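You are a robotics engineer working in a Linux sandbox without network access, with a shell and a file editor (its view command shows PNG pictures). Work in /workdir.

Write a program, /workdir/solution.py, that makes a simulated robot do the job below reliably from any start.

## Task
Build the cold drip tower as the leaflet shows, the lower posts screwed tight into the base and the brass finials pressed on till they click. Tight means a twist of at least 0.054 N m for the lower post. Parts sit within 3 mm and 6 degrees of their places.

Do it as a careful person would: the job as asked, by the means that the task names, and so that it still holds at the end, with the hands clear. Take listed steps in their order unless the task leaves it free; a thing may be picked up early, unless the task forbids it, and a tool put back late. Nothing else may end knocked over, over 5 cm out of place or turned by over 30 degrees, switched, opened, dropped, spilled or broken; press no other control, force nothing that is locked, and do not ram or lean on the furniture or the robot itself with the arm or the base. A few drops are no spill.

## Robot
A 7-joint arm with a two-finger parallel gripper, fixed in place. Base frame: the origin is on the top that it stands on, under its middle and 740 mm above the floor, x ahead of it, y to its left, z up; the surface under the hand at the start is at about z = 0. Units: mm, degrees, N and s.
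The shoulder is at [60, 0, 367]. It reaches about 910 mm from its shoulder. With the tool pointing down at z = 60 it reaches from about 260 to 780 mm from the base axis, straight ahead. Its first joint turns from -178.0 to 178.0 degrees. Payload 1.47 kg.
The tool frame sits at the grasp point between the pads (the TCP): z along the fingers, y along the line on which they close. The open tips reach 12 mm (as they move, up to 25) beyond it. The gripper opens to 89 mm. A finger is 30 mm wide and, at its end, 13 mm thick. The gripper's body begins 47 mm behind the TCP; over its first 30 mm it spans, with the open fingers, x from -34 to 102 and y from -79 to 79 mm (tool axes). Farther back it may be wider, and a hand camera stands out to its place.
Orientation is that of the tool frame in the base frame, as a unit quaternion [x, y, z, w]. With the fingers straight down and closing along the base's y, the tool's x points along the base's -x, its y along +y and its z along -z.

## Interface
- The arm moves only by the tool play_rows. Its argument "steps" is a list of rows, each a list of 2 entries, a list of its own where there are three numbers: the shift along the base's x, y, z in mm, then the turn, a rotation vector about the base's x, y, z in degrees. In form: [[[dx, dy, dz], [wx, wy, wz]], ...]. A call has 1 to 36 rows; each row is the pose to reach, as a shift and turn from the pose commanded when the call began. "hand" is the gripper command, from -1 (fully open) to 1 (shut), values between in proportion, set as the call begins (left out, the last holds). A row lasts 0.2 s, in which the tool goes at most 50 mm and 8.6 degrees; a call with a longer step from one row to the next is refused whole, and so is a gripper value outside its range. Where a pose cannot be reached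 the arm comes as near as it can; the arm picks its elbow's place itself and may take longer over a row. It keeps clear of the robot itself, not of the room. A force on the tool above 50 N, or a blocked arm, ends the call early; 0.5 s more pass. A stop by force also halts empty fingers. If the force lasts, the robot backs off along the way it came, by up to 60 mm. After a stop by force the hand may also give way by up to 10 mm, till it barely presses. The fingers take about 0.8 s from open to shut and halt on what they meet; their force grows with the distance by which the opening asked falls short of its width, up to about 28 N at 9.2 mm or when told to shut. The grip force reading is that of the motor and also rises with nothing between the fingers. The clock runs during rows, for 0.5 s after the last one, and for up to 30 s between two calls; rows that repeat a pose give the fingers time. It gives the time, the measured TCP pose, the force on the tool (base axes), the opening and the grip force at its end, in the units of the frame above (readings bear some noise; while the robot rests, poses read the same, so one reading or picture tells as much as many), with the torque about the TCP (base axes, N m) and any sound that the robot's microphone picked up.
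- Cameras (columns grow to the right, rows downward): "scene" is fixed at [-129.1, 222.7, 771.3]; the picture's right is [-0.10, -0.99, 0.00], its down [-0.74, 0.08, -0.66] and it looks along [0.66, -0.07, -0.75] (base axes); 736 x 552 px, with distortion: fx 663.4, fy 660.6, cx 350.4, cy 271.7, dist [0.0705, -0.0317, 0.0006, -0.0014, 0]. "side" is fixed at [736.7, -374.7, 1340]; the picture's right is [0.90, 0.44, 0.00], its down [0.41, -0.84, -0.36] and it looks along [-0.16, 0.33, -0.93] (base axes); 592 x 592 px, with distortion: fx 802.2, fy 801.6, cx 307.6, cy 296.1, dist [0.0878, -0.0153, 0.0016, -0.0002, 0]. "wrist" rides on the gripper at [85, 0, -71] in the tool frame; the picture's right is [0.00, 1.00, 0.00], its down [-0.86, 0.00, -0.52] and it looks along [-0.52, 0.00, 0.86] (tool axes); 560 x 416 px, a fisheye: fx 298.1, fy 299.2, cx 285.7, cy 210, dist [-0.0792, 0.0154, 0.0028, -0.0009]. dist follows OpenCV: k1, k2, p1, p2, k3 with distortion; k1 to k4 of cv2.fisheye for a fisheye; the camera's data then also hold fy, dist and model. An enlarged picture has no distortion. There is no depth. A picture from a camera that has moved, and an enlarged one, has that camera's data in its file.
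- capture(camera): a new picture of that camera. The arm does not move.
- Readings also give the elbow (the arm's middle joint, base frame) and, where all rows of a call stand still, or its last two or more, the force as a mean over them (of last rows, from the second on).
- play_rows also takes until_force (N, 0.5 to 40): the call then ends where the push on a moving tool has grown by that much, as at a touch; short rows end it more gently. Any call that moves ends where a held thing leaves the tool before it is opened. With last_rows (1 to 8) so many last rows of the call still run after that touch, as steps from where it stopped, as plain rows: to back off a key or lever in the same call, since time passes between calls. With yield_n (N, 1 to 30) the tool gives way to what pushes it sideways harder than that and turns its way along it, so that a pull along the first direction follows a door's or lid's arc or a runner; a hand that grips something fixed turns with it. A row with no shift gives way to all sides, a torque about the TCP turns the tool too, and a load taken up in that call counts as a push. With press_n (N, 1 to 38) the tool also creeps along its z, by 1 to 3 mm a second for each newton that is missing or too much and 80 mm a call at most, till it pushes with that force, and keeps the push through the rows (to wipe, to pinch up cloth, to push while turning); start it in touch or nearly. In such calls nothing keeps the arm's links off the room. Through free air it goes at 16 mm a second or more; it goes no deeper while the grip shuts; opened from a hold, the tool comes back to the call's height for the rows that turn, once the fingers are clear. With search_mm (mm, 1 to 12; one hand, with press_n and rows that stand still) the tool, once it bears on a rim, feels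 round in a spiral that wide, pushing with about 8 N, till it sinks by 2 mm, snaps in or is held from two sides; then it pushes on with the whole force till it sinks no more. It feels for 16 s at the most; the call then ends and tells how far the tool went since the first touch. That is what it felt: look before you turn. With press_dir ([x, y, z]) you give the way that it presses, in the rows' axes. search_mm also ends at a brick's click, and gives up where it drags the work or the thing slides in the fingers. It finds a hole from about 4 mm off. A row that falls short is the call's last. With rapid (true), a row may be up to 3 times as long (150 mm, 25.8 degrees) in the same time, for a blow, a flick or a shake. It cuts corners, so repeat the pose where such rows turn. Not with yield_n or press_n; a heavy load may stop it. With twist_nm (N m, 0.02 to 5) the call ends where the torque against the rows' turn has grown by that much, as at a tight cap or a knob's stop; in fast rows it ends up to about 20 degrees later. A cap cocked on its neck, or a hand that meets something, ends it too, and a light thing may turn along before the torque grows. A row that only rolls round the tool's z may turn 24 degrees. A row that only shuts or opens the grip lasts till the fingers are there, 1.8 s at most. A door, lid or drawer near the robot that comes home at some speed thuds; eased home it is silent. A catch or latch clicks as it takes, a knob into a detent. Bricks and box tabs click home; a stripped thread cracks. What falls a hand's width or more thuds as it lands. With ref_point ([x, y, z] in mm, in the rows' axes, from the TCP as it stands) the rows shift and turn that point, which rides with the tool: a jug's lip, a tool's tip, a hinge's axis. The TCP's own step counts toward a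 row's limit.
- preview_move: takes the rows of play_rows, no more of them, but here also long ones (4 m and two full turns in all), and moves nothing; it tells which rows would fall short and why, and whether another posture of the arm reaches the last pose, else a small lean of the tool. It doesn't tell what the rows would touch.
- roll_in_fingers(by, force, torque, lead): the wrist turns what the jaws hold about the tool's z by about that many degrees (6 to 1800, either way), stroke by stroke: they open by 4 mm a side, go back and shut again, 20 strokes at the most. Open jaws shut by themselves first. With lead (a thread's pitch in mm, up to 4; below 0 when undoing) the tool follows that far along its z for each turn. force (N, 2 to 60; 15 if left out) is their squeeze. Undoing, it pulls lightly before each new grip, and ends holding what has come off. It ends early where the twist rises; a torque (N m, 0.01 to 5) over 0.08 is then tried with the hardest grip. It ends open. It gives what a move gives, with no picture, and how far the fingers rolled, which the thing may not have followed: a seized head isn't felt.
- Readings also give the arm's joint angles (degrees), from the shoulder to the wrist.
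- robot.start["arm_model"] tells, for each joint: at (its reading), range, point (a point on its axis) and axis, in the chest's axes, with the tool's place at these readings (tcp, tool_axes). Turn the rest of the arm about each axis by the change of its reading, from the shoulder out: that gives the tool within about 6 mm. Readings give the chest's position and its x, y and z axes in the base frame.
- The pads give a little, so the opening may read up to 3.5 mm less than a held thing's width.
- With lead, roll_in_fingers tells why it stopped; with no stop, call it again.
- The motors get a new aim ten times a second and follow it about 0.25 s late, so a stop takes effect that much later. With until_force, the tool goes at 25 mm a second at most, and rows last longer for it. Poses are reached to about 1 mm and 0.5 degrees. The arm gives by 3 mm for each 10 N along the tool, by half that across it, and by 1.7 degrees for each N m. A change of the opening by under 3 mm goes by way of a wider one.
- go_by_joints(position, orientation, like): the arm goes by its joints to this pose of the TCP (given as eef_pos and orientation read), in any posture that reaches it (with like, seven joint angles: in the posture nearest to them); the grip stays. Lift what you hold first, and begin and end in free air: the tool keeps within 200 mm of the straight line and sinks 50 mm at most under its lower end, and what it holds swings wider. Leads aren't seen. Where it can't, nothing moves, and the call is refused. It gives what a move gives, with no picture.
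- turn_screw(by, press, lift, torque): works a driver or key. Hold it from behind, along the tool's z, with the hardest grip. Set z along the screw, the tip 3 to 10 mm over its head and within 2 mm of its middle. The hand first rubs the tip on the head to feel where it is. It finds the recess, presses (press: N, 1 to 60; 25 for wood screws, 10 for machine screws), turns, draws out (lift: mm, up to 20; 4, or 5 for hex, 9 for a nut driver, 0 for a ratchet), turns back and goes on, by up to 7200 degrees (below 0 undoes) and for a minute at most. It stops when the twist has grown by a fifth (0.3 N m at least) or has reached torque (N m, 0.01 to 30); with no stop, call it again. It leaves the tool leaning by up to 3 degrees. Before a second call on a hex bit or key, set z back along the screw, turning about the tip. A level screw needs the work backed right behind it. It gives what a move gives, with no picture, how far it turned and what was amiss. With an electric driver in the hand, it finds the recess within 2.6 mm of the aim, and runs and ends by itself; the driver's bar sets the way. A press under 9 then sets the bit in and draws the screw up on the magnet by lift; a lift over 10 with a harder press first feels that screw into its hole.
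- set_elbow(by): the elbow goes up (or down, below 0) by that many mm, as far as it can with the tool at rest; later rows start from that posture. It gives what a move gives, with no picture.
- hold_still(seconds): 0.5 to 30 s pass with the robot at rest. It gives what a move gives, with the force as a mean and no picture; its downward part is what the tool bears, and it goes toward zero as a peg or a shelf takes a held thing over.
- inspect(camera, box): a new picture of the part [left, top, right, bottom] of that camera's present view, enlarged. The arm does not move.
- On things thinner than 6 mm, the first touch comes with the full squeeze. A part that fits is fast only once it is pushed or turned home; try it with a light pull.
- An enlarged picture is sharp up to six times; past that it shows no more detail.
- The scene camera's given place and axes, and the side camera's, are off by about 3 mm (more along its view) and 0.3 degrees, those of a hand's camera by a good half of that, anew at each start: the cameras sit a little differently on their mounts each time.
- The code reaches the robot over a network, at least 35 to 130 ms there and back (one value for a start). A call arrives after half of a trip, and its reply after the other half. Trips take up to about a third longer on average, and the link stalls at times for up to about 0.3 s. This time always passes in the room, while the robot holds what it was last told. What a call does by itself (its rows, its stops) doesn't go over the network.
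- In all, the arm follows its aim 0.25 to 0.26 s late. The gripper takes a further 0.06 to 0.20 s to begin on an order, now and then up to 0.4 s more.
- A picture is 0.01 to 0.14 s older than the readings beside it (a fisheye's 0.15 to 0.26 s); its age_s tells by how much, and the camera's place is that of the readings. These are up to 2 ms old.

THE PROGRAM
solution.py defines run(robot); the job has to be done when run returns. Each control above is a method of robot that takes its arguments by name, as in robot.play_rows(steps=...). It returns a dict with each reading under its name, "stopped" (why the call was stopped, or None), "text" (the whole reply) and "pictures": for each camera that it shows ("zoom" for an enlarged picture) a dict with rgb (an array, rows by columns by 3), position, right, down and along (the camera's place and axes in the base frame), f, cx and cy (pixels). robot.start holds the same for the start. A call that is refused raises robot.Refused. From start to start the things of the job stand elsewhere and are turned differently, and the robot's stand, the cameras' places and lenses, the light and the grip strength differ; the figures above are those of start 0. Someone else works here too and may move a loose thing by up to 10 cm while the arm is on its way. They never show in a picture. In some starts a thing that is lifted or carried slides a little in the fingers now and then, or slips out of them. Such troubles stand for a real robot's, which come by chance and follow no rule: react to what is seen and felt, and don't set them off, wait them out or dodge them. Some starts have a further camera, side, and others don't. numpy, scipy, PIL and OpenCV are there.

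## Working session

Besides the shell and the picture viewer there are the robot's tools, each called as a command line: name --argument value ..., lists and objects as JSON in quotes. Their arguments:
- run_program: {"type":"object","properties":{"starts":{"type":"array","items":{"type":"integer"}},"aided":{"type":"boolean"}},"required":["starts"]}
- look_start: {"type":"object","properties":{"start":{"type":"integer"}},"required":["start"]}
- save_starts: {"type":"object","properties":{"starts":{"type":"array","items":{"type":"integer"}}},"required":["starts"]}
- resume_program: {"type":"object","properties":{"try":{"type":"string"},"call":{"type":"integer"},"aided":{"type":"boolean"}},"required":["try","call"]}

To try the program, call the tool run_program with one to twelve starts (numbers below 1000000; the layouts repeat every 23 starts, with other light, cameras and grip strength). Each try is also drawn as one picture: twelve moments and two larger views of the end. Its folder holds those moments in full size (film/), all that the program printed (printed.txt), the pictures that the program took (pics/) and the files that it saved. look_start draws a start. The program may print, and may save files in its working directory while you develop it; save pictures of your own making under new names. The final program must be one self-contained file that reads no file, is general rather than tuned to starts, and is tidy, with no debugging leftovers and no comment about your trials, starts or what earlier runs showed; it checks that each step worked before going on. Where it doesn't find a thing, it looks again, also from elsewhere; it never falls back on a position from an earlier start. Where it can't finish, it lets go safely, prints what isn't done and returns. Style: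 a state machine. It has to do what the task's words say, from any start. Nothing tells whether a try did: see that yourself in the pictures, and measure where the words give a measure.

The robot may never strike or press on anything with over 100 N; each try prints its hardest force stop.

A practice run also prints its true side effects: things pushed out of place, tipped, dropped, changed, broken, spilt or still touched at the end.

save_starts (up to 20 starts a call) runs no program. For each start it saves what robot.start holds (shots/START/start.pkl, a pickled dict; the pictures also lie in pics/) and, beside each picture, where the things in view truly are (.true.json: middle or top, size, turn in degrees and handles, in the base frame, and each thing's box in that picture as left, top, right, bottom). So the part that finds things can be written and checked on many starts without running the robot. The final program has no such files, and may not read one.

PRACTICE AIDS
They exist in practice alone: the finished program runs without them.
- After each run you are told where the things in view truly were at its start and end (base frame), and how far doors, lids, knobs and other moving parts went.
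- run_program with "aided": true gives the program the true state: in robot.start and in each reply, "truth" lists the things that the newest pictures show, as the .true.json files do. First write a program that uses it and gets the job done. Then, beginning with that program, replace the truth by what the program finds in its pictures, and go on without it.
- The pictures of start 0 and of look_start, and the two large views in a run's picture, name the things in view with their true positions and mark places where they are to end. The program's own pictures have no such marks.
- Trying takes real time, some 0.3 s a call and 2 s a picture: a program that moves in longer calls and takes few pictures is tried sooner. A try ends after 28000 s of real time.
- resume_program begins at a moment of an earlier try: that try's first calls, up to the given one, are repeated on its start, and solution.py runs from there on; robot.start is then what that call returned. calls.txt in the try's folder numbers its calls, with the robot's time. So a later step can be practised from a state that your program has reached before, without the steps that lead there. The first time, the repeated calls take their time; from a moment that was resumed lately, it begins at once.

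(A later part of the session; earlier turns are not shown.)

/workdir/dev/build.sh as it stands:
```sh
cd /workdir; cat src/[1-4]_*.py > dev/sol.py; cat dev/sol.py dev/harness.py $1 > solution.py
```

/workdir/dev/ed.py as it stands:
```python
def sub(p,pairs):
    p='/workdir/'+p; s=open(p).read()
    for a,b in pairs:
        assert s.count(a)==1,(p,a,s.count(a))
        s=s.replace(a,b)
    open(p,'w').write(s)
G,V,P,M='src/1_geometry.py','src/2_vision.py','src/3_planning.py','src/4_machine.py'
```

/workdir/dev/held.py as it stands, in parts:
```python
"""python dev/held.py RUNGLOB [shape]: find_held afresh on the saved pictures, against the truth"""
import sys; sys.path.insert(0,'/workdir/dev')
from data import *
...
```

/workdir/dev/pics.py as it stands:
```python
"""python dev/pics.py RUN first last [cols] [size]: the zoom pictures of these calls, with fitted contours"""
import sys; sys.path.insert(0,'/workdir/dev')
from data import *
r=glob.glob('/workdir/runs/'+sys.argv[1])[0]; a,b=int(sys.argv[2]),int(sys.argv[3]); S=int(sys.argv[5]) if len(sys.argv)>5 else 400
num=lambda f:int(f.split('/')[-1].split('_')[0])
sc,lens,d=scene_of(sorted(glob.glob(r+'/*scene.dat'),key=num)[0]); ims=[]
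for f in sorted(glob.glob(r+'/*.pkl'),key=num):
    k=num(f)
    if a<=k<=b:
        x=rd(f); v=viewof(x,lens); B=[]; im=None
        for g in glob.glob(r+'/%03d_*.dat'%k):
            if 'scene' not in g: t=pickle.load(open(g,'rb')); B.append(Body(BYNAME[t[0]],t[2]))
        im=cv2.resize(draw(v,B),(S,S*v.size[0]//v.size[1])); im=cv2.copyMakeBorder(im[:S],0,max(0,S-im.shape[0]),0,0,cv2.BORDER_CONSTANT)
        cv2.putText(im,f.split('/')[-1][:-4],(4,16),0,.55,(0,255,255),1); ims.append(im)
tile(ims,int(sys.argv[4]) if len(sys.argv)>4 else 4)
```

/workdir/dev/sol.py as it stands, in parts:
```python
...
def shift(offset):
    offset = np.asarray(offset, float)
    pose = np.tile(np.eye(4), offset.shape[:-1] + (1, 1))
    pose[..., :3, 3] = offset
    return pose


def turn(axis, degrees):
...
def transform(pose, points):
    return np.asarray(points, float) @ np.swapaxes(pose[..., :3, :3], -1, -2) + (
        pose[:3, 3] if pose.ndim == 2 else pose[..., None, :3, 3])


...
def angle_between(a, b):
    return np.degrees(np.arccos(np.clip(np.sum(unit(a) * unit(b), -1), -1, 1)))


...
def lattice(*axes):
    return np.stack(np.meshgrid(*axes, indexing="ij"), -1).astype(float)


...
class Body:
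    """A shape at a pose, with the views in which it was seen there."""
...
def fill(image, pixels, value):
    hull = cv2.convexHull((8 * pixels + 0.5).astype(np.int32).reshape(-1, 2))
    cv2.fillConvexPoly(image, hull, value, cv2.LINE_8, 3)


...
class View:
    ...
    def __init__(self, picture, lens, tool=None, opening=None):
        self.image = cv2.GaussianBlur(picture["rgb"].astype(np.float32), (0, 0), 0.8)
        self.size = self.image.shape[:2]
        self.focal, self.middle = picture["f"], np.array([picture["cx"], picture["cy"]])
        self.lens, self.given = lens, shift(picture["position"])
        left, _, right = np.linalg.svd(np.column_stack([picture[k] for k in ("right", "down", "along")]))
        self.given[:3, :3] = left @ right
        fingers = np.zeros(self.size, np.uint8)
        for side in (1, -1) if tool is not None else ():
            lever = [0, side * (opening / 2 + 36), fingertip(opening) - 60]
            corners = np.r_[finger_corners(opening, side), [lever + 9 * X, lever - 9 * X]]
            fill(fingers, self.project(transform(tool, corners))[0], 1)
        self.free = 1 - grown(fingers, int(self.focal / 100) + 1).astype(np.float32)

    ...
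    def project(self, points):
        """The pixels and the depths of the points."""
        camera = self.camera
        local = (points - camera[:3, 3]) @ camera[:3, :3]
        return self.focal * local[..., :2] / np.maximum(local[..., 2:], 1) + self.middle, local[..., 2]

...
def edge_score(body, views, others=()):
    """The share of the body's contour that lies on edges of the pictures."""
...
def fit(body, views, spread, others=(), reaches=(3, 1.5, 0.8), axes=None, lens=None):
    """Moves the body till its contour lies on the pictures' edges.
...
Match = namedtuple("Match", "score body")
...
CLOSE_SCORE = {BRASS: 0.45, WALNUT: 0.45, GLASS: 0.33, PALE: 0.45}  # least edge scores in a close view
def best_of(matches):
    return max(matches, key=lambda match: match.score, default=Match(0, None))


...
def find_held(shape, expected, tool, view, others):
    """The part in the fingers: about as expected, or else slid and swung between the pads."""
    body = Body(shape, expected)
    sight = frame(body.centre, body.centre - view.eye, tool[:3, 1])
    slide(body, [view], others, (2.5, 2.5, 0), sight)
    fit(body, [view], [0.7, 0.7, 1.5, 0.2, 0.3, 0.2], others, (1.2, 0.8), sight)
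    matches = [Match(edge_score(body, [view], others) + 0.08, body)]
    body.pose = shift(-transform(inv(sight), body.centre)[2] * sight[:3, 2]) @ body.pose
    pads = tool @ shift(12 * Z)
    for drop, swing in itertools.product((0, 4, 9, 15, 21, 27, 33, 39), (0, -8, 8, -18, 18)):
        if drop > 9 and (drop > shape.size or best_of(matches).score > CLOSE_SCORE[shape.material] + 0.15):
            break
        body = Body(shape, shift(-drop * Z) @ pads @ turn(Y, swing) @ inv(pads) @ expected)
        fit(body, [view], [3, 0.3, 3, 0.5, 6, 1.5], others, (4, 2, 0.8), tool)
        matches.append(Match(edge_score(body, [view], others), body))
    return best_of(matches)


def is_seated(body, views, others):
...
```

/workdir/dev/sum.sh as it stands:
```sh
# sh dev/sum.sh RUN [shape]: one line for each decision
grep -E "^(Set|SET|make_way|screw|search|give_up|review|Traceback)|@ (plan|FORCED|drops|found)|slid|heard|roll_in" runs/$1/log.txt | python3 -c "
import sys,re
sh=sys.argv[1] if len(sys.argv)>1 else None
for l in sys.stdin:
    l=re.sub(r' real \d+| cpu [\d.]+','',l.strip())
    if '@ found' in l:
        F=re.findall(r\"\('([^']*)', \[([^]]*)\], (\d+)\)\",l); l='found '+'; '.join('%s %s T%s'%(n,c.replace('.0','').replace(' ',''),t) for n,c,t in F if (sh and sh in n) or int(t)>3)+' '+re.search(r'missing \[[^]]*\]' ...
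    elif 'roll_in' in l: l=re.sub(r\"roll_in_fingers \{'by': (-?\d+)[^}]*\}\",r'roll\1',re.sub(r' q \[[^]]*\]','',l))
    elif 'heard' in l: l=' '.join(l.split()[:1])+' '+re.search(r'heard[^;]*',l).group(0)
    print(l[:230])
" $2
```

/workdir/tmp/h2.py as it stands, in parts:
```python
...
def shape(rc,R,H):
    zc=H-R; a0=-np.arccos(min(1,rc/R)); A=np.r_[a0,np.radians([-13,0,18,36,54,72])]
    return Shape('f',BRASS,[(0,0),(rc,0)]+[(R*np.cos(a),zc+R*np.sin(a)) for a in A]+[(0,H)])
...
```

View /workdir/tmp/m2.png

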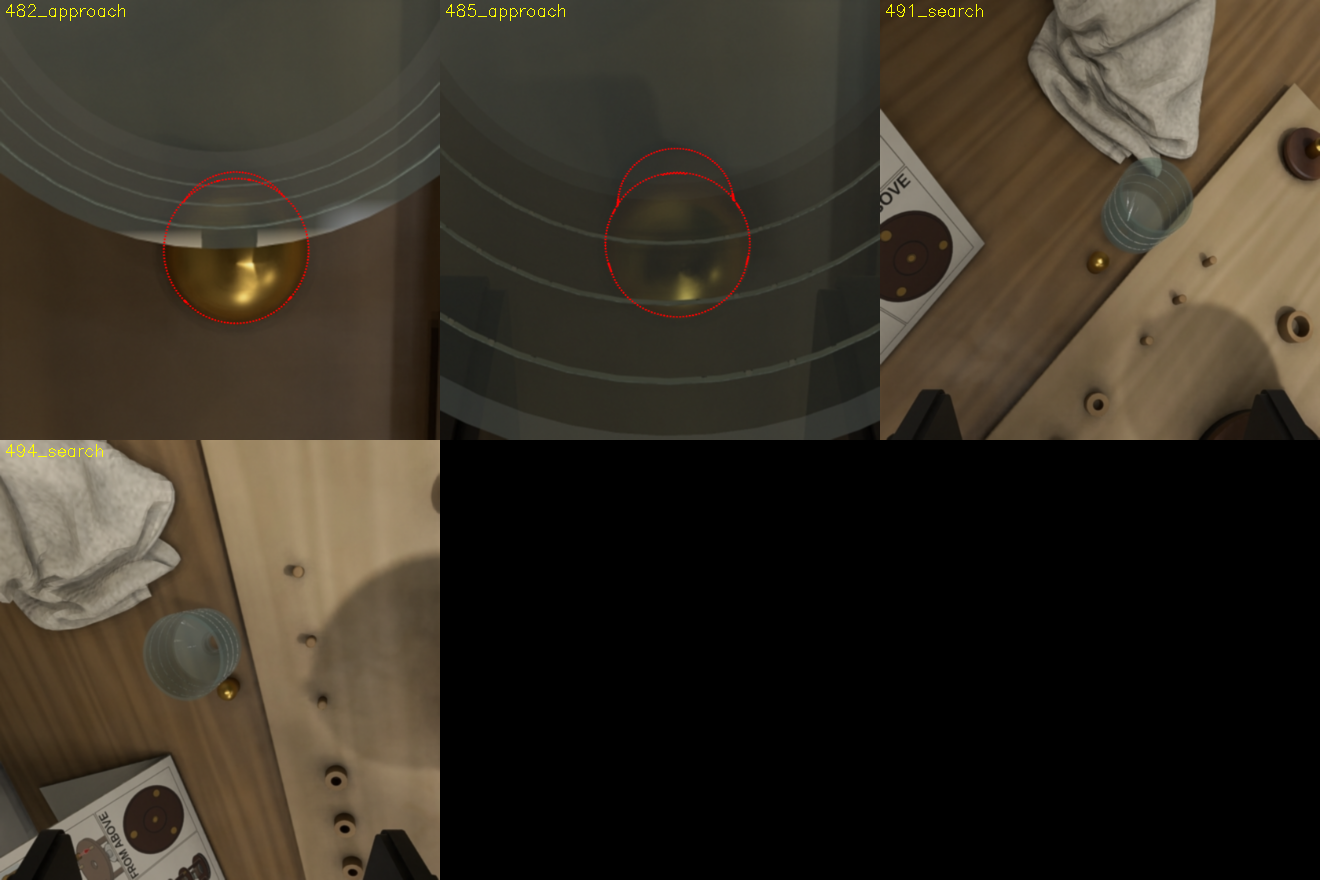

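View /workdir/start0/pics/000_wrist.png

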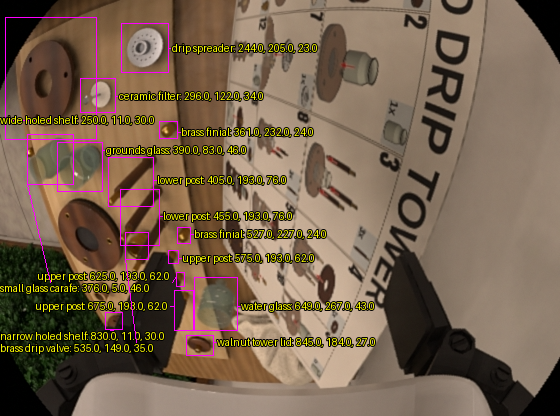

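```bash
cd /workdir; sh dev/sum.sh 030_start34 "spreader" | cut -c1-250 | sed -n '1,2p;14,50p'; grep -n -B12 -A3 "SETBACK approach go_by" runs/030_start34/log.txt | cut -c1-250;  grep -n -B8 -A4 "SETBACK carry" runs/030_start34/log.txt | cut -c1-220 | tail -28
```

```text
@ drops {6: 271, 11: 384, 17: 191}
found spreader 285,21,21 T0; filter 595,-227,27 T27; finial 515,-142,6 T82 missing []
121 427 roll1500 [411.1, -423.0, 116.1] o 22.9 F [-0.1, -0.7, -0.7] fingers rolled: 1050.0 ; strokes: 7
122 447 roll1500 [411.2, -423.4, 116.1] o 22.9 F [-0.6, -0.7, 0.4] fingers rolled: 12.0 ; strokes: 2 ; stopped: the twist at the wrist rose to the torque asked for
123 458 roll90 [411.2, -423.1, 115.9] o 22.9 F [1.1, 0.7, 0.4] fingers rolled: 2.0 ; strokes: 2 ; stopped: the twist at the wrist rose to the torque asked for
@ plan wide shelf [ 184. -169.   28.] T0 lean 0 hold [  0. -45.  23.] cost 0.6
SETBACK carry the part left the fingers
search 4 wide shelf
found spreader 285,21,21 T0; filter 596,-226,26 T26; finial 515,-142,6 T82; wide shelf 297,-247,66 T48; grounds glass 328,-256,42 T20 missing []
@ plan wide shelf [ 297. -247.   66.] T48 lean 0 hold [  0. -45.  23.] cost 2.4
SETBACK approach go_by_joints was refused: it found no way there; nothing moved
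search 4 wide shelf
found spreader 285,21,21 T0; filter 596,-226,26 T26; finial 515,-142,6 T82; wide shelf 297,-247,66 T48; grounds glass 329,-256,42 T19 missing []
@ plan wide shelf [ 297. -247.   66.] T48 lean 0 hold [ 0. 45. 23.] cost 3.3
@ plan grounds glass [ 329. -256.   42.] T19 lean 0 hold [ 0.  0. 62.] cost 0.8
@ plan filter [ 596. -226.   26.] T26 lean 30 hold [-29.   0.  53.] cost 4.3
@ FORCED DROP filter [ 515. -280.  206.]
238 heard: thud
SETBACK carry the part left the fingers
search 6 filter
found spreader 285,21,21 T0; finial 515,-142,6 T82 missing []
@ plan filter [ 489. -301.   34.] T0 lean 0 hold [-0.  0. 62.] cost 4.1
@ plan spreader [285.  21.  21.] T0 lean 0 hold [-0.  0. 36.] cost 2.2
@ plan upper post [ 543. -271.   61.] T0 lean 0 hold [ 0.  0. 77.] cost 0.2
@ plan upper post [ 579. -306.   61.] T0 lean 0 hold [ 0. -0. 77.] cost 0.4
@ plan upper post [ 614. -341.   61.] T0 lean 0 hold [ 0.  0. 77.] cost 0.5
@ plan narrow shelf [ 595. -580.   29.] T1 lean 45 hold [-16. -41.  21.] cost 6.1
@ FORCED DROP narrow shelf [ 397. -367.  253.]
SETBACK carry the part left the fingers
search 11 narrow shelf
found finial 515,-142,7 T82 missing ['spreader', 'upper post', 'upper post', 'upper post']
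SETBACK choose no spreader has been found
search 7 spreader
found finial 515,-142,6 T83 missing ['spreader', 'upper post', 'upper post', 'upper post']
SETBACK choose no spreader has been found
search 7 spreader
found finial 515,-142,6 T83 missing ['spreader', 'upper post', 'upper post', 'upper post']
SETBACK choose no spreader has been found
search 7 spreader
195-   162 515 inspect {'box': [145, 17, 425, 297]} [627.8, -347.3, 347.2] o 89.0 F [0.9, 0.1, -0.5] q [-26, 19, -6, 100, 4, 33, -20] 
196-   163 517 go_by_joints {} [508.5, -484.1, 347.2] o 89.0 F [0.3, -0.1, 0.5] q [-43, 18, -5, 102, 6, 32, 10] 
197-   165 518 inspect {'box': [146, 18, 426, 298]} [508.1, -484.5, 347.3] o 89.0 F [-0.6, 1.2, -0.7] q [-43, 18, -5, 102, 6, 32, 10] 
198-   166 520 go_by_joints {} [376.9, -353.6, 362.2] o 89.0 F [-0.4, -0.5, 0.1] q [-50, -10, 1, 127, 3, 49, 25] 
199-   168 521 inspect {'box': [146, 18, 424, 296]} [377.2, -354.9, 362.2] o 89.0 F [0.7, 0.1, -1.0] q [-50, -10, 1, 126, 3, 50, 25] 
200-   @ found [('narrow shelf', [595.0, -580.0, 29.0], 1), ('water glass', [592.0, -413.0, 53.0], 0), ('upper post', [579.0, -306.0, 61.0], 0), ('upper post', [614.0, -341.0, 61.0], 0), ('upper post', [543.0, -270.0, 60.0], 0), ('lid', [750.0, -477.
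201-choose 4 wide shelf real 907
202-   @ plan wide shelf [ 297. -247.   66.] T48 lean 0 hold [  0. -45.  23.] cost 2.4 cpu 4.8
203-approach 4 wide shelf real 913
204-   169 535 play_rows {'steps': 2, 'hand': -0.5865445412840999} [377.2, -354.9, 362.2] o 70.9 F [0.2, 0.6, -0.4] q [-50, -10, 1, 126, 3, 50, 25] 
205-   170 539 go_by_joints {} [267.9, -303.4, 251.5] o 70.9 F [0.2, -0.5, -0.6] q [-150, 4, 56, 155, -98, -42, 65] 
206-   REFUSED go_by_joints it found no way there; nothing moved [-150.    4.   56.  155.  -98.  -42.   65.] {'position': array([ 234., -265.,  151.]), 'like': array([-168.,   39.,   57.,  175.,  -51.,  -19.,  -15.])}
207:SETBACK approach go_by_joints was refused: it found no way there; nothing moved
208-recover 4 wide shelf real 928
209-search 4 wide shelf real 928
210-   171 542 go_by_joints {} [261.2, -249.0, 257.7] o 70.9 F [-0.1, 0.8, -0.7] q [-77, -26, 24, 151, 16, 55, 130] 
--
294-   234 676 play_rows {'steps': 8} [606.7, -214.9, 102.2] o 11.9 F [-0.6, 0.4, -0.2] q [-29, 37, 7, 108, -10, 27, -45] 
295-   235 678 play_rows {'steps': 5} [606.1, -214.8, 168.0] o 11.9 F [0.5, -0.2, 0.0] q [-30, 29, 9, 109, -8, 35, -46] 
296-carry 6 filter real 1163
297-   236 681 play_rows {'steps': 5} [606.8, -214.5, 243.9] o 11.9 F [-0.4, 0.0, -0.8] q [-30, 22, 10, 106, -6, 45, -48] 
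298-   237 683 play_rows {'steps': 9} [523.4, -274.3, 243.4] o 11.9 F [-0.4, 1.0, 0.3] q [-35, 9, 4, 127, 1, 26, -33] 
299-   @ FORCED DROP filter [ 515. -280.  206.]
300-   238 684 play_rows {'steps': 3, 'hand': 0.46231721034870643} [477.6, -306.4, 243.9] o 23.8 F [-0.3, -0.3, -0.4] q [-38, 4, 1, 136, 5, 18, -26] heard: thud
301-   239 686 play_rows {'steps': 3, 'hand': 1} [478.7, -306.4, 243.7] o 0.0 F [-0.3, -0.6, 0.4] q [-37, 4, 1, 136, 3, 17, -25] 
302:SETBACK carry the part left the fingers
303-recover 6 filter real 1179
304-   240 687 play_rows {'steps': 2, 'hand': 0.8200224971878516} [478.7, -306.4, 243.7] o 7.9 F [-0.7, 0.1, -0.4] q [-37, 4, 1, 136, 3, 17, -25] 
305-search 6 filter real 1180
306-   241 690 go_by_joints {} [315.7, -229.1, 272.3] o 7.9 F [-0.5, 0.1, -0.4] q [-21, -12, 11, 151, 122, -36, 40] 
--
495-   382 941 play_rows {'steps': 8} [553.5, -576.2, 90.3] o 59.6 F [0.4, 0.0, -1.4] q [-33, 64, -18, 72, -51, 23, 97] 
496-   383 942 play_rows {'steps': 4} [553.5, -576.3, 132.1] o 59.6 F [-0.8, -0.2, -0.4] q [-33, 58, -17, 75, -50, 24, 93] 
497-carry 11 narrow shelf real 1608
498-   384 949 play_rows {'steps': 17} [418.8, -487.0, 278.7] o 59.6 F [0.8, 0.4, -0.3] q [-69, 27, 22, 91, -17, 61, 0] 
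499-   385 954 play_rows {'steps': 23} [413.4, -404.7, 276.5] o 59.6 F [0.1, -0.7, -1.1] q [-114, 30, 57, 111, 25, 55, -106] 
500-   @ FORCED DROP narrow shelf [ 397. -367.  253.]
501-   386 956 play_rows {'steps': 2, 'hand': -0.6107986501687286} [413.4, -404.4, 276.3] o 71.9 F [0.1, 0.2, -0.9] q [-114, 30, 57, 111, 25, 55, -106] 
502-   387 957 play_rows {'steps': 3, 'hand': 1} [413.4, -404.4, 276.2] o 0.0 F [0.0, 0.6, 0.2] q [-114, 30, 57, 111, 25, 55, -106] 
503:SETBACK carry the part left the fingers
504-recover 11 narrow shelf real 1629
505-   388 959 play_rows {'steps': 2, 'hand': 0.8200224971878516} [413.4, -404.3, 276.2] o 8.1 F [-0.5, -0.2, -0.5] q [-114, 30, 57, 111, 25, 55, -106] 
506-search 11 narrow shelf real 1630
507-   389 962 go_by_joints {} [314.8, -216.2, 305.6] o 8.1 F [0.3, 0.3, -0.1] q [-20, -15, 15, 150, 124, -43, 25] 
```

```bash
cd /workdir; sh dev/sum.sh 030_start35 "valve" | cut -c1-250 | grep -v "roll\|^screw" | head -42; grep -n -B6 -A3 "SETBACK approach \(go_by\|stopped\)" runs/030_start35/log.txt | cut -c1-270;  grep -n -B8 -A4 "SETBACK lift" runs/030_start35/log.txt | cut -c1-220 | tail -13
```

```text
@ drops {3: 330, 7: 371, 13: 59}
found grounds glass 613,302,25 T79; valve 697,-93,23 T0 missing []
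@ plan carafe [417. -21.  45.] T0 lean 0 hold [ 0. -0. 41.] cost 0.5
@ plan lower post [504. 193.  76.] T0 lean 0 hold [ 0.  0. 95.] cost 0.2
@ plan lower post [454. 193.  75.] T0 lean 0 hold [ 0.  0. 95.] cost 0.4
@ plan lower post [404. 193.  75.] T0 lean 0 hold [ 0. -0. 95.] cost 0.5
@ FORCED DROP lower post [524.  62. 236.]
109 heard: thud
SETBACK carry the part left the fingers
search 3 lower post
found grounds glass 613,302,25 T79; valve 697,-93,22 T0; lower post 599,72,39 T92 missing []
@ plan lower post [599.  72.  39.] T92 lean 75 hold [-93.   0.  43.] cost 5.0
@ plan wide shelf [249.  11.  29.] T1 lean 0 hold [ 0. 45. 23.] cost 0.7
@ plan grounds glass [613. 302.  25.] T79 lean -60 hold [45.  0. 41.] cost 3.7
@ plan filter [199. 142.  34.] T0 lean 0 hold [ 0.  0. 62.] cost 6.7
SETBACK approach stopped in row 3: the arm was blocked (arm near the robot's body); the commanded pose is now the measured one
search 6 filter
found valve 697,-93,22 T0 missing []
@ plan filter [199. 142.  34.] T0 lean 0 hold [ 0. -0. 62.] cost 6.6
SETBACK approach go_by_joints was refused: it found no way there; nothing moved
search 6 filter
found valve 697,-93,22 T0 missing []
@ plan filter [199. 142.  34.] T0 lean -30 hold [29.  0. 53.] cost 4.4
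@ plan spreader [288. 242.  22.] T0 lean 0 hold [ 0.  0. 36.] cost 2.1
@ FORCED DROP spreader [453.  95. 192.]
SETBACK carry the part left the fingers
search 7 spreader
found valve 697,-93,22 T0; spreader 472,81,33 T37 missing []
@ plan spreader [472.  81.  33.] T37 lean 0 hold [-0.  0. 36.] cost 3.3
@ plan upper post [574. 193.  61.] T0 lean 0 hold [ 0.  0. 77.] cost 0.3
@ plan upper post [624. 193.  61.] T0 lean 0 hold [ 0.  0. 77.] cost 0.6
@ plan upper post [674. 193.  61.] T0 lean 0 hold [ 0.  0. 77.] cost 0.6
@ plan narrow shelf [829.  11.  29.] T0 lean 45 hold [-16.  41.  21.] cost 4.8
@ plan finial [345. 129.  24.] T0 lean 0 hold [-0. -0. 30.] cost 1.8
413 heard: snap 
@ plan finial [246. 139.  24.] T0 lean 0 hold [ 0. -0. 30.] cost 2.0
@ FORCED DROP finial [247. 138.  99.]
SETBACK lift the part left the fingers
search 13 finial
found valve 697,-93,22 T0 missing []
@ plan finial [247. 139.  23.] T0 lean 0 hold [ 0.  0. 30.] cost 2.3
459 heard: snap 
262-   202 629 go_by_joints {} [563.6, -22.2, 227.0] o 24.9 F [0.1, 0.8, 0.3] q [-19, 51, -2, 70, 37, 109, 35] 
263-   203 634 play_rows {'steps': 20} [276.7, 197.2, 214.4] o 24.9 F [-0.5, 0.5, -0.1] q [15, -28, 30, 160, 19, 46, 88] 
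264-   204 638 go_by_joints {} [199.1, 142.2, 174.1] o 24.9 F [0.1, -0.3, 0.3] q [-53, 23, 114, 156, 146, -40, -30] 
265-   206 640 inspect {'box': [228, 107, 342, 221]} [199.2, 142.2, 174.0] o 24.9 F [0.1, -0.2, -0.5] q [-53, 23, 114, 156, 146, -39, -30] 
266-   @ still_there filter True 0.79 [-0.  -0.2 -0.7 -0.   0.1  0. ] [199.2 142.2  33.2]
267-   207 642 play_rows {'steps': 5} [198.9, 143.0, 162.3] o 24.9 F [0.2, 0.3, -0.4] q [-68, 9, 120, 154, 165, -32, -55] stopped in row 3: the arm was blocked (arm near the robot's body); the commanded pose is now the measured one
268:SETBACK approach stopped in row 3: the arm was blocked (arm near the robot's body); the commanded pose is now the measured one
269-recover 6 filter real 1096
270-search 6 filter real 1096
271-   208 648 go_by_joints {} [263.3, 315.6, 225.0] o 24.9 F [0.7, -0.1, -0.4] q [15, -25, 45, 160, 62, 27, -85] 
--
280-choose 6 filter real 1124
281-   @ plan filter [199. 142.  34.] T0 lean 0 hold [ 0. -0. 62.] cost 6.6 cpu 8.8
282-approach 6 filter real 1134
283-   219 672 play_rows {'steps': 2, 'hand': 0.437570303712036} [244.6, 162.5, 250.8] o 24.6 F [-0.3, -0.2, 0.1] q [34, -34, 0, 159, 9, 63, -60] 
284-   220 674 go_by_joints {} [269.2, 206.2, 270.1] o 24.6 F [-0.4, 0.7, 0.0] q [42, -25, -3, 150, 8, 63, -55] 
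285-   REFUSED go_by_joints it found no way there; nothing moved [ 42. -25.  -3. 150.   8.  63. -55.] {'position': array([199., 142., 174.]), 'like': array([-55.,  22., 114., 155., 147., -39., -29.])}
286:SETBACK approach go_by_joints was refused: it found no way there; nothing moved
287-recover 6 filter real 1145
288-search 6 filter real 1145
289-   221 677 go_by_joints {} [219.7, 130.3, 237.3] o 24.6 F [-0.2, 0.1, 0.2] q [59, -48, -28, 166, -13, 66, -150] 
660-   493 1265 play_rows {'steps': 4} [697.5, -94.6, 85.5] o 47.1 F [-0.2, 0.1, -0.1] q [-3, 52, -7, 80, 7, 48, 59] 
661-   495 1266 inspect {'box': [207, 141, 363, 298]} [697.7, -94.0, 85.6] o 47.1 F [0.2, 0.0, 0.1] q [-3, 52, -7, 80, 7, 48, 59] 
662-   @ still_there valve True 0.79 [ 0.   0.  -0.1  0.   0.   0. ] [697.4 -93.   21.8]
663-grasp 15 valve real 2100
664-   496 1268 play_rows {'steps': 7, 'until_force': 5} [697.3, -93.2, 54.4] o 47.1 F [-0.5, -0.4, 0.0] q [-4, 56, -6, 79, 8, 45, 59] 
665-   497 1270 play_rows {'steps': 4, 'hand': 1} [697.2, -93.0, 54.3] o 33.9 F [0.8, -0.1, -0.3] q [-4, 56, -6, 79, 8, 45, 59] 
666-lift 15 valve real 2103
667-   498 1272 play_rows {'steps': 8} [696.7, -93.4, 94.5] o 0.2 F [-0.2, 0.5, -1.0] q [-3, 51, -7, 81, 7, 49, 59] 
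668:SETBACK lift the part left the fingers
669-recover 15 valve real 2105
670-   499 1274 play_rows {'steps': 2, 'hand': 0.8200224971878516} [697.1, -92.9, 94.6] o 8.1 F [-0.7, 0.1, 0.8] q [-3, 51, -7, 81, 7, 49, 59] heard: thud
671-search 15 valve real 2106
672-   500 1276 go_by_joints {} [556.8, -78.7, 277.2] o 8.1 F [-0.1, 0.1, -0.1] q [-2, -4, -6, 150, 7, -6, 0] 
```

```bash
cd /workdir; export OMP_NUM_THREADS=1; cat > tmp/e.py <<'EOF'
import sys; sys.path.insert(0,'/workdir/dev')
from ed import *
sub(V,[('''            fill(fingers, self.project(transform(tool, corners))[0], 1)
''','''            palm = lattice([29], [0, 45 * side], [-46.5, -80]).reshape(-1, 3)
            for piece in (corners, palm):
                fill(fingers, self.project(transform(tool, piece))[0], 1)
''')])
EOF
python tmp/e.py; sh dev/build.sh; (python dev/held.py '027_*' > tmp/a.txt &) ; python dev/held.py '030_*'; sleep 5; cat tmp/a.txt; for s in 31 32 34 35; do echo $s; sh dev/sum.sh 030_start$s | grep -B2 "left the fing" | grep -v "^found\|heard" | cut -c1-90; done
```

```text
start31 117 lower post 0.89 err exp/old/new [1.7 7.  1.5] tilt [0.1 0.4 0.2]
start32 133 wide shelf 0.95 err exp/old/new [3.2 2.9 2.9] tilt [0.8 0.6 0.6]
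start32 137 wide shelf 0.93 err exp/old/new [2.7 2.8 2.8] tilt [0.1 0.1 0.1]
start32 331 upper post 0.90 err exp/old/new [8.3 3.  3. ] tilt [0.9 0.8 0.8]
start32 334 upper post 0.98 err exp/old/new [2.4 2.6 2.6] tilt [0.7 0.6 0.6]
start32 338 upper post 0.98 err exp/old/new [2.4 2.4 2.4] tilt [0.7 0.8 0.8]
start32 447 finial 0.96 err exp/old/new [1.9 3.4 3.4] tilt [0.  3.8 3.8]
start35 318 upper post 0.71 err exp/old/new [13.4  3.6  3.6] tilt [0.1 6.8 6.8]
start35 321 upper post 0.87 err exp/old/new [3.  2.7 2.7] tilt [6.9 0.4 0.4]
start35 388 narrow shelf 0.93 err exp/old/new [3.8 1.9 2.3] tilt [4.8 0.7 1. ]
50 [1.33 1.38 1.38 0.24 0.29 0.29] [2.71 2.77 2.72 1.   0.78 0.81]
31
32
@ plan grounds glass [ 342. -148.   43.] T0 lean 0 hold [ 0.  0. 62.] cost 0.6
@ FORCED DROP grounds glass [ 342. -148.   78.]
SETBACK lift the part left the fingers
--
@ plan grounds glass [ 340. -147.   42.] T0 lean 0 hold [ 0.  0. 62.] cost 0.6
@ plan filter [447. -76.  27.] T25 lean 30 hold [-29.   0.  53.] cost 4.3
SETBACK carry the part left the fingers
--
@ plan upper post [ 543. -269.   61.] T0 lean 0 hold [ 0.  0. 77.] cost 0.2
@ FORCED DROP upper post [ 544. -270.  120.]
SETBACK lift the part left the fingers
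34
123 458 roll90 [411.2, -423.1, 115.9] o 22.9 F [1.1, 0.7, 0.4] fingers rolled: 2.0 ; strok
@ plan wide shelf [ 184. -169.   28.] T0 lean 0 hold [  0. -45.  23.] cost 0.6
SETBACK carry the part left the fingers
--
@ FORCED DROP filter [ 515. -280.  206.]
SETBACK carry the part left the fingers
--
@ plan narrow shelf [ 595. -580.   29.] T1 lean 45 hold [-16. -41.  21.] cost 6.1
@ FORCED DROP narrow shelf [ 397. -367.  253.]
SETBACK carry the part left the fingers
35
@ FORCED DROP lower post [524.  62. 236.]
SETBACK carry the part left the fingers
--
@ plan spreader [288. 242.  22.] T0 lean 0 hold [ 0.  0. 36.] cost 2.1
@ FORCED DROP spreader [453.  95. 192.]
SETBACK carry the part left the fingers
--
@ plan finial [246. 139.  24.] T0 lean 0 hold [ 0. -0. 30.] cost 2.0
@ FORCED DROP finial [247. 138.  99.]
SETBACK lift the part left the fingers
--
@ plan valve [697. -93.  22.] T0 lean 0 hold [ 0.  0. 56.] cost 2.4
SETBACK lift the part left the fingers
```

```bash
cd /workdir; export OMP_NUM_THREADS=1; cat > tmp/e.py <<'EOF'
import sys; sys.path.insert(0,'/workdir/dev')
from ed import *
sub(V,[('''    matches = [Match(edge_score(body, [view], others) + 0.08, body)]
''','''    matches = [Match(edge_score(body, [view], others) + 0.1, body)]
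'''),
('''    pads = tool @ shift(12 * Z)
    for drop, swing in itertools.product((0, 4, 9, 15, 21, 27, 33, 39), (0, -8, 8, -18, 18)):
        if drop > 9 and (drop > shape.size or best_of(matches).score > CLOSE_SCORE[shape.material] + 0.15):
            break
        body = Body(shape, shift(-drop * Z) @ pads @ turn(Y, swing) @ inv(pads) @ expected)
        fit(body, [view], [3, 0.3, 3, 0.5, 6, 1.5], others, (4, 2, 0.8), tool)
        matches.append(Match(edge_score(body, [view], others), body))
    return best_of(matches)
''','''    pads = tool @ shift(12 * Z)
    for swing, drop in itertools.product((0, -8, 8, -18, 18), np.arange(0, min(shape.size, 42), 4)):
        if best_of(matches).score < 0.88:
            body = Body(shape, shift(-drop * Z) @ pads @ turn(Y, swing) @ inv(pads) @ expected)
            spread = [3, 0.3, 3, 0.5, 6, 1.5] if swing else [0.7, 0.3, 3, 0.3, 1, 0.5]
            fit(body, [view], spread, others, (4, 2, 0.8), tool)
            unlikeliness = 0.001 * drop + 0.005 * angle_between(body.axis, expected[:3, 2])
            matches.append(Match(edge_score(body, [view], others) - unlikeliness, body))
    return best_of(matches)
''')])
EOF
python tmp/e.py; sh dev/build.sh; (python dev/held.py '028_*' > tmp/a.txt &) ; time python dev/held.py '030_*'; python dev/held.py '02[567]_*'; sleep 15; cat tmp/a.txt
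```

```text
start31 117 lower post 0.91 err exp/old/new [1.7 7.  1.5] tilt [0.1 0.4 0.2]
start32 133 wide shelf 0.97 err exp/old/new [3.2 2.9 2.9] tilt [0.8 0.6 0.6]
start32 137 wide shelf 0.95 err exp/old/new [2.7 2.8 2.8] tilt [0.1 0.1 0.1]
start32 331 upper post 0.89 err exp/old/new [8.3 3.  2.7] tilt [0.9 0.8 0.6]
start32 334 upper post 1.00 err exp/old/new [2.4 2.6 2.6] tilt [0.7 0.6 0.6]
start32 338 upper post 1.00 err exp/old/new [2.4 2.4 2.4] tilt [0.7 0.8 0.8]
start32 447 finial 0.93 err exp/old/new [1.9 3.4 1.7] tilt [0.  3.8 0.1]
start35 318 upper post 0.84 err exp/old/new [13.4  3.6  3.3] tilt [0.1 6.8 0.7]
start35 321 upper post 0.83 err exp/old/new [3.  2.7 2.5] tilt [6.9 0.4 0.3]
start35 388 narrow shelf 0.91 err exp/old/new [3.8 1.9 2.3] tilt [4.8 0.7 1. ]
50 [1.33 1.38 1.38 0.24 0.29 0.29] [2.71 2.77 2.51 1.   0.78 0.73]
_start0 80 lower post 1.00 err exp/old/new [2.2 2.3 2.2] tilt [0.2 0.4 0.4]
_start0 84 lower post 0.99 err exp/old/new [2.2 2.2 2. ] tilt [0.4 0.1 0.3]
_start0 304 finial 1.00 err exp/old/new [1.9 2.8 1.8] tilt [0.3 1.5 0.2]
_start0 308 finial 1.01 err exp/old/new [2.7 3.2 2.8] tilt [0.4 0.5 0.4]
_start0 328 finial 0.89 err exp/old/new [1.8 1.8 1.6] tilt [0.3 6.8 0.3]
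_start0 332 finial 0.81 err exp/old/new [1.3 1.5 1. ] tilt [5.7 5.8 5.7]
_start0 460 water glass 0.43 err exp/old/new [13.5  9.6 13.9] tilt [16.9  9.5 16.8]
_start0 463 water glass 0.52 err exp/old/new [9.6 9.5 9.5] tilt [8.8 8.8 8.9]
_start0 467 water glass 0.54 err exp/old/new [9.4 9.3 9.4] tilt [9.8 9.4 9.5]
start11 308 finial 1.04 err exp/old/new [0.7 2.7 1.3] tilt [0.1 2.6 0.1]
start11 312 finial 1.03 err exp/old/new [2.5 2.7 2.5] tilt [1.6 1.5 1.5]
start25 281 narrow shelf 0.53 err exp/old/new [3.3 2.1 1.7] tilt [3.7 0.3 3.2]
start27 103 lower post 0.99 err exp/old/new [1.1 4.  1. ] tilt [0.2 0.9 0.4]
start27 107 lower post 1.01 err exp/old/new [3.6 3.7 3.7] tilt [0.8 0.8 0.8]
start27 153 grounds glass 0.63 err exp/old/new [2.5 2.4 2.4] tilt [0.2 0.2 0.2]
start27 159 grounds glass 0.54 err exp/old/new [2.9 2.7 2.7] tilt [0.3 0.2 0.2]
start52 121 lower post 0.90 err exp/old/new [1.4 2.3 1.5] tilt [0.1 0.7 0.4]
180 [1.08 1.11 1.11 0.26 0.31 0.32] [1.88 2.06 1.87 0.89 0.77 0.7 ]
start24 258 lower post 0.94 err exp/old/new [3.4 3.3 3.3] tilt [2.6 2.5 2.5]
start24 276 lower post 0.90 err exp/old/new [3.5 3.7 3.7] tilt [3.6 3.4 3.4]
start24 294 lower post 0.89 err exp/old/new [4. 4. 4.] tilt [4.6 4.3 4.3]
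start24 306 lower post 0.88 err exp/old/new [4.5 4.4 4.4] tilt [4.8 4.4 4.4]
start24 312 lower post 0.92 err exp/old/new [4.7 2.2 3.4] tilt [4.6 1.4 4.4]
start24 345 lower post 0.92 err exp/old/new [3.3 2.6 2.6] tilt [0.8 0.5 0.5]
start24 363 lower post 0.93 err exp/old/new [2.7 2.8 2.8] tilt [1.8 1.9 1.9]
start24 381 lower post 0.94 err exp/old/new [3.8 3.6 3.6] tilt [2.7 2.4 2.4]
start24 399 lower post 0.92 err exp/old/new [3.8 3.8 3.8] tilt [3.6 3.4 3.4]
start24 411 lower post 0.90 err exp/old/new [4.1 4.1 4.1] tilt [3.7 3.4 3.4]
start24 417 lower post 0.98 err exp/old/new [3.8 3.5 3.4] tilt [3.5 3.1 3.1]
start24 469 lower post 0.91 err exp/old/new [2.5 2.5 2.5] tilt [0.6 0.8 0.8]
start24 487 lower post 0.94 err exp/old/new [3.6 3.4 3.4] tilt [2.3 2.3 2.3]
start24 505 lower post 0.93 err exp/old/new [3.4 3.7 3.7] tilt [2.7 2.6 2.6]
start24 517 lower post 0.92 err exp/old/new [3.  2.9 2.9] tilt [2.5 2.3 2.3]
start24 523 lower post 1.00 err exp/old/new [3.4 3.1 3.1] tilt [2.1 2.  1.9]
start24 573 lower post 0.94 err exp/old/new [1.5 2.3 2.3] tilt [0.1 0.2 0.3]
start24 595 lower post 0.94 err exp/old/new [2.5 2.4 2.4] tilt [1.6 1.6 1.6]
start24 613 lower post 0.92 err exp/old/new [3.1 3.1 3.1] tilt [2.8 2.6 2.7]
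start24 631 lower post 0.93 err exp/old/new [3.9 3.9 3.9] tilt [3.5 3.2 3.2]
start24 643 lower post 0.91 err exp/old/new [3.6 3.5 3.5] tilt [2.8 2.5 2.5]
start24 649 lower post 0.99 err exp/old/new [3.9 3.2 3.2] tilt [2.4 2.1 2.1]
start26 87 lower post 0.98 err exp/old/new [ 1.2 10.   1.4] tilt [0.3 2.1 0.5]
start26 90 lower post 0.84 err exp/old/new [ 9.8 10.  10. ] tilt [1.9 1.7 1.7]
start26 130 lower post 0.97 err exp/old/new [0.8 2.3 1.4] tilt [0.3 0.7 0.4]
start26 255 lower post 0.63 err exp/old/new [ 0.7 27.8  1.5] tilt [179.8 163.7 179.7]
start26 259 lower post 0.70 err exp/old/new [27.6 27.9 27.9] tilt [163.9 163.5 163.6]
start26 508 upper post 0.99 err exp/old/new [0.9 5.4 1.1] tilt [0.6 1.3 0.4]
start26 512 upper post 0.74 err exp/old/new [6.4 6.4 6.4] tilt [2.7 2.8 2.8]
start26 538 upper post 1.02 err exp/old/new [0.6 2.7 1.8] tilt [0.2 0.6 0.4]
start26 559 upper post 0.97 err exp/old/new [0.6 8.1 1.7] tilt [0.1 2.7 0.1]
start26 563 upper post 0.79 err exp/old/new [8. 8. 8.] tilt [2.8 2.8 2.8]
start26 621 narrow shelf 0.57 err exp/old/new [2.4 2.1 1.9] tilt [2.9 0.1 2.2]
start26 741 finial 1.05 err exp/old/new [0.8 1.  1. ] tilt [2.8 2.9 2.9]
start26 765 finial 0.99 err exp/old/new [2.5 2.3 2.3] tilt [0.1 0.  0. ]
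start30 110 lower post 0.83 err exp/old/new [37.8 37.9  5.3] tilt [0.2 0.1 0.6]
start30 114 lower post 0.80 err exp/old/new [37.4 24.8  4.8] tilt [0.8 1.  0. ]
start30 117 lower post 0.80 err exp/old/new [24.7 24.9  3.8] tilt [0.8 0.9 2.2]
69 [1.92 2.27 2.01 0.78 0.75 0.62] [5.05 8.45 4.14 3.86 3.27 3.37]
real	1m9.309s
user	0m54.468s
sys	0m0.234s
```

```bash
cd /workdir; ls runs/02[56]_start0/460_held.dat; R=$(dirname $(ls runs/02[56]_start0/460_held.dat)); grep -n -B22 -A16 " 460 [0-9]* inspect" $R/log.txt | cut -c1-200; python dev/pics.py $(basename $R) 450 467 3 440
```

```text
runs/025_start0/460_held.dat
592-   443 1131 inspect {'box': [153, 24, 419, 290]} [566.5, -104.0, 218.5] o 88.9 F [0.4, 0.4, -0.3] q [-38, 32, 16, 96, 26, 75, -106] 
593-   444 1139 go_by_joints {} [564.8, -123.0, 350.7] o 88.9 F [0.8, 0.1, 0.6] q [-14, 35, 4, 63, -5, 108, -5] 
594-   445 1142 go_by_joints {} [629.4, 141.0, 335.5] o 88.9 F [0.5, -0.3, 0.0] q [34, 51, -15, 46, -23, 108, 105] 
595-   446 1143 go_by_joints {} [579.0, 140.7, 215.9] o 88.9 F [-1.1, 0.0, 0.7] q [35, 42, -10, 80, -24, 88, 120] 
596-   448 1144 inspect {'box': [152, 26, 418, 291]} [579.0, 140.5, 215.6] o 88.9 F [0.2, 0.0, 0.4] q [35, 42, -10, 80, -24, 88, 120] 
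597-   @ found [('lid', [845.0, 183.0, 26.0], 0), ('water glass', [541.0, 18.0, 275.0], 0)] missing [] mount [ 1.4   1.98 -2.56  0.07 -0.12  0.05] base [539.34  20.01  11.62  -0.06  -0.06   0.02]
598-choose 16 water glass real 2183
599-   @ plan water glass [541.  18. 275.] lean 0 hold [-0.  0. 79.] cost 0.8 cpu 13.6
600-approach 16 water glass real 2197
601-   449 1160 play_rows {'steps': 2, 'hand': -0.5973003374578176} [579.0, 140.5, 215.7] o 70.7 F [0.4, -0.9, 0.6] q [35, 42, -10, 80, -24, 88, 120] 
602-   450 1163 go_by_joints {} [532.8, 76.6, 373.0] o 70.7 F [-0.6, 0.2, 0.6] q [38, 12, -22, 97, -16, 86, 70] 
603-   451 1165 go_by_joints {} [541.0, 18.3, 411.7] o 70.7 F [0.2, 0.6, 1.1] q [34, 0, -31, 103, 0, 77, 17] 
604-   453 1166 inspect {'box': [196, 74, 376, 254]} [541.0, 18.4, 411.9] o 70.7 F [0.9, -0.3, -0.5] q [34, 0, -31, 103, 0, 77, 17] 
605-   @ still_there water glass True 0.25 [-1.1  1.4 -0.5 -0.  -0.   0. ] [540.3  19.1 274.8]
606-grasp 16 water glass real 2212
607-   454 1168 play_rows {'steps': 5} [540.8, 19.5, 340.5] o 70.7 F [0.2, -0.7, 0.3] q [33, 2, -31, 113, 1, 66, 17] 
608-   455 1170 play_rows {'steps': 6, 'until_force': 5} [540.5, 19.5, 310.4] o 70.7 F [0.4, 0.0, 0.2] q [32, 4, -30, 116, 2, 61, 16] 
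609-   456 1172 play_rows {'steps': 4, 'hand': 1} [540.5, 19.2, 310.5] o 57.1 F [-0.3, -0.2, -0.2] q [32, 4, -30, 116, 2, 61, 16] 
610-lift 16 water glass real 2219
611-   457 1174 play_rows {'steps': 8} [539.7, 18.6, 351.7] o 57.1 F [0.6, -0.7, -0.2] q [32, 1, -30, 112, 0, 67, 17] 
612-carry 16 water glass real 2223
613-   458 1177 play_rows {'steps': 3} [539.5, 21.0, 331.0] o 57.1 F [0.2, 0.4, -0.7] q [32, 2, -30, 114, 1, 64, 16] 
614:   460 1178 inspect {'box': [150, 114, 423, 386]} [539.7, 21.1, 331.3] o 57.1 F [0.1, -0.1, -0.5] q [32, 2, -30, 114, 1, 64, 16] 
615-   @ find_held water glass 0.45 [ 2.3 -1.   1.9  1.1  7.4 -1.2] 1.0s
616-   461 1181 play_rows {'steps': 6} [546.9, 17.1, 332.8] o 57.1 F [0.3, -0.5, -0.4] q [29, 10, -31, 104, 8, 74, 27] 
617-   463 1183 inspect {'box': [153, 119, 420, 386]} [546.8, 17.2, 332.7] o 57.1 F [-0.5, 0.1, -1.0] q [29, 10, -31, 104, 8, 74, 27] 
618-   @ find_held water glass 0.50 [ 0.  -0.2  0.   0.1  0.  -0. ] 1.0s
619-seat 16 water glass real 2238
620-   464 1185 play_rows {'steps': 4} [547.1, 17.1, 314.4] o 57.1 F [0.4, 0.0, -0.6] q [29, 11, -31, 106, 8, 72, 27] 
621-   465 1187 play_rows {'steps': 10, 'until_force': 4} [547.4, 16.8, 307.5] o 57.1 F [0.3, -0.5, -0.9] q [29, 11, -30, 107, 9, 71, 26] stopped in row 6: the force on the tool changed by as much as 
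622-   467 1189 inspect {'box': [154, 118, 422, 385]} [547.4, 17.7, 307.3] o 57.1 F [0.6, -0.4, -0.3] q [29, 11, -30, 107, 9, 70, 26] 
623-   @ find_held water glass 0.49 [ 0.4 -0.2  0.3 -0.   0.4  0. ] 1.0s
624-   468 1191 play_rows {'steps': 3} [546.1, 18.9, 314.4] o 57.1 F [0.8, -0.4, -0.9] q [29, 11, -30, 106, 9, 72, 27] 
625-   469 1193 play_rows {'steps': 10, 'until_force': 4} [546.9, 18.1, 307.4] o 57.1 F [-0.8, -0.5, 0.3] q [29, 12, -30, 106, 9, 71, 26] stopped in row 6: the force on the tool changed by as much as 
626-   470 1194 play_rows {'steps': 3} [547.5, 17.7, 315.7] o 57.1 F [-0.5, 0.2, -0.6] q [29, 11, -30, 105, 9, 73, 26] 
627-   471 1196 play_rows {'steps': 10, 'until_force': 4} [548.4, 16.9, 307.4] o 57.1 F [0.1, -1.1, -0.3] q [28, 12, -30, 106, 9, 72, 26] stopped in row 5: the force on the tool changed by as much as 
628-   472 1197 play_rows {'steps': 3} [546.0, 19.6, 314.9] o 57.1 F [0.7, -0.1, -1.2] q [29, 11, -30, 106, 8, 72, 27] 
629-   473 1199 play_rows {'steps': 10, 'until_force': 4} [546.4, 19.5, 308.0] o 57.1 F [0.1, 0.1, 0.3] q [28, 11, -30, 106, 9, 72, 26] stopped in row 6: the force on the tool changed by as much as wa
630-   474 1200 play_rows {'steps': 3} [546.5, 16.6, 314.9] o 57.1 F [0.3, 0.8, -0.5] q [28, 11, -30, 106, 8, 72, 27] 
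```

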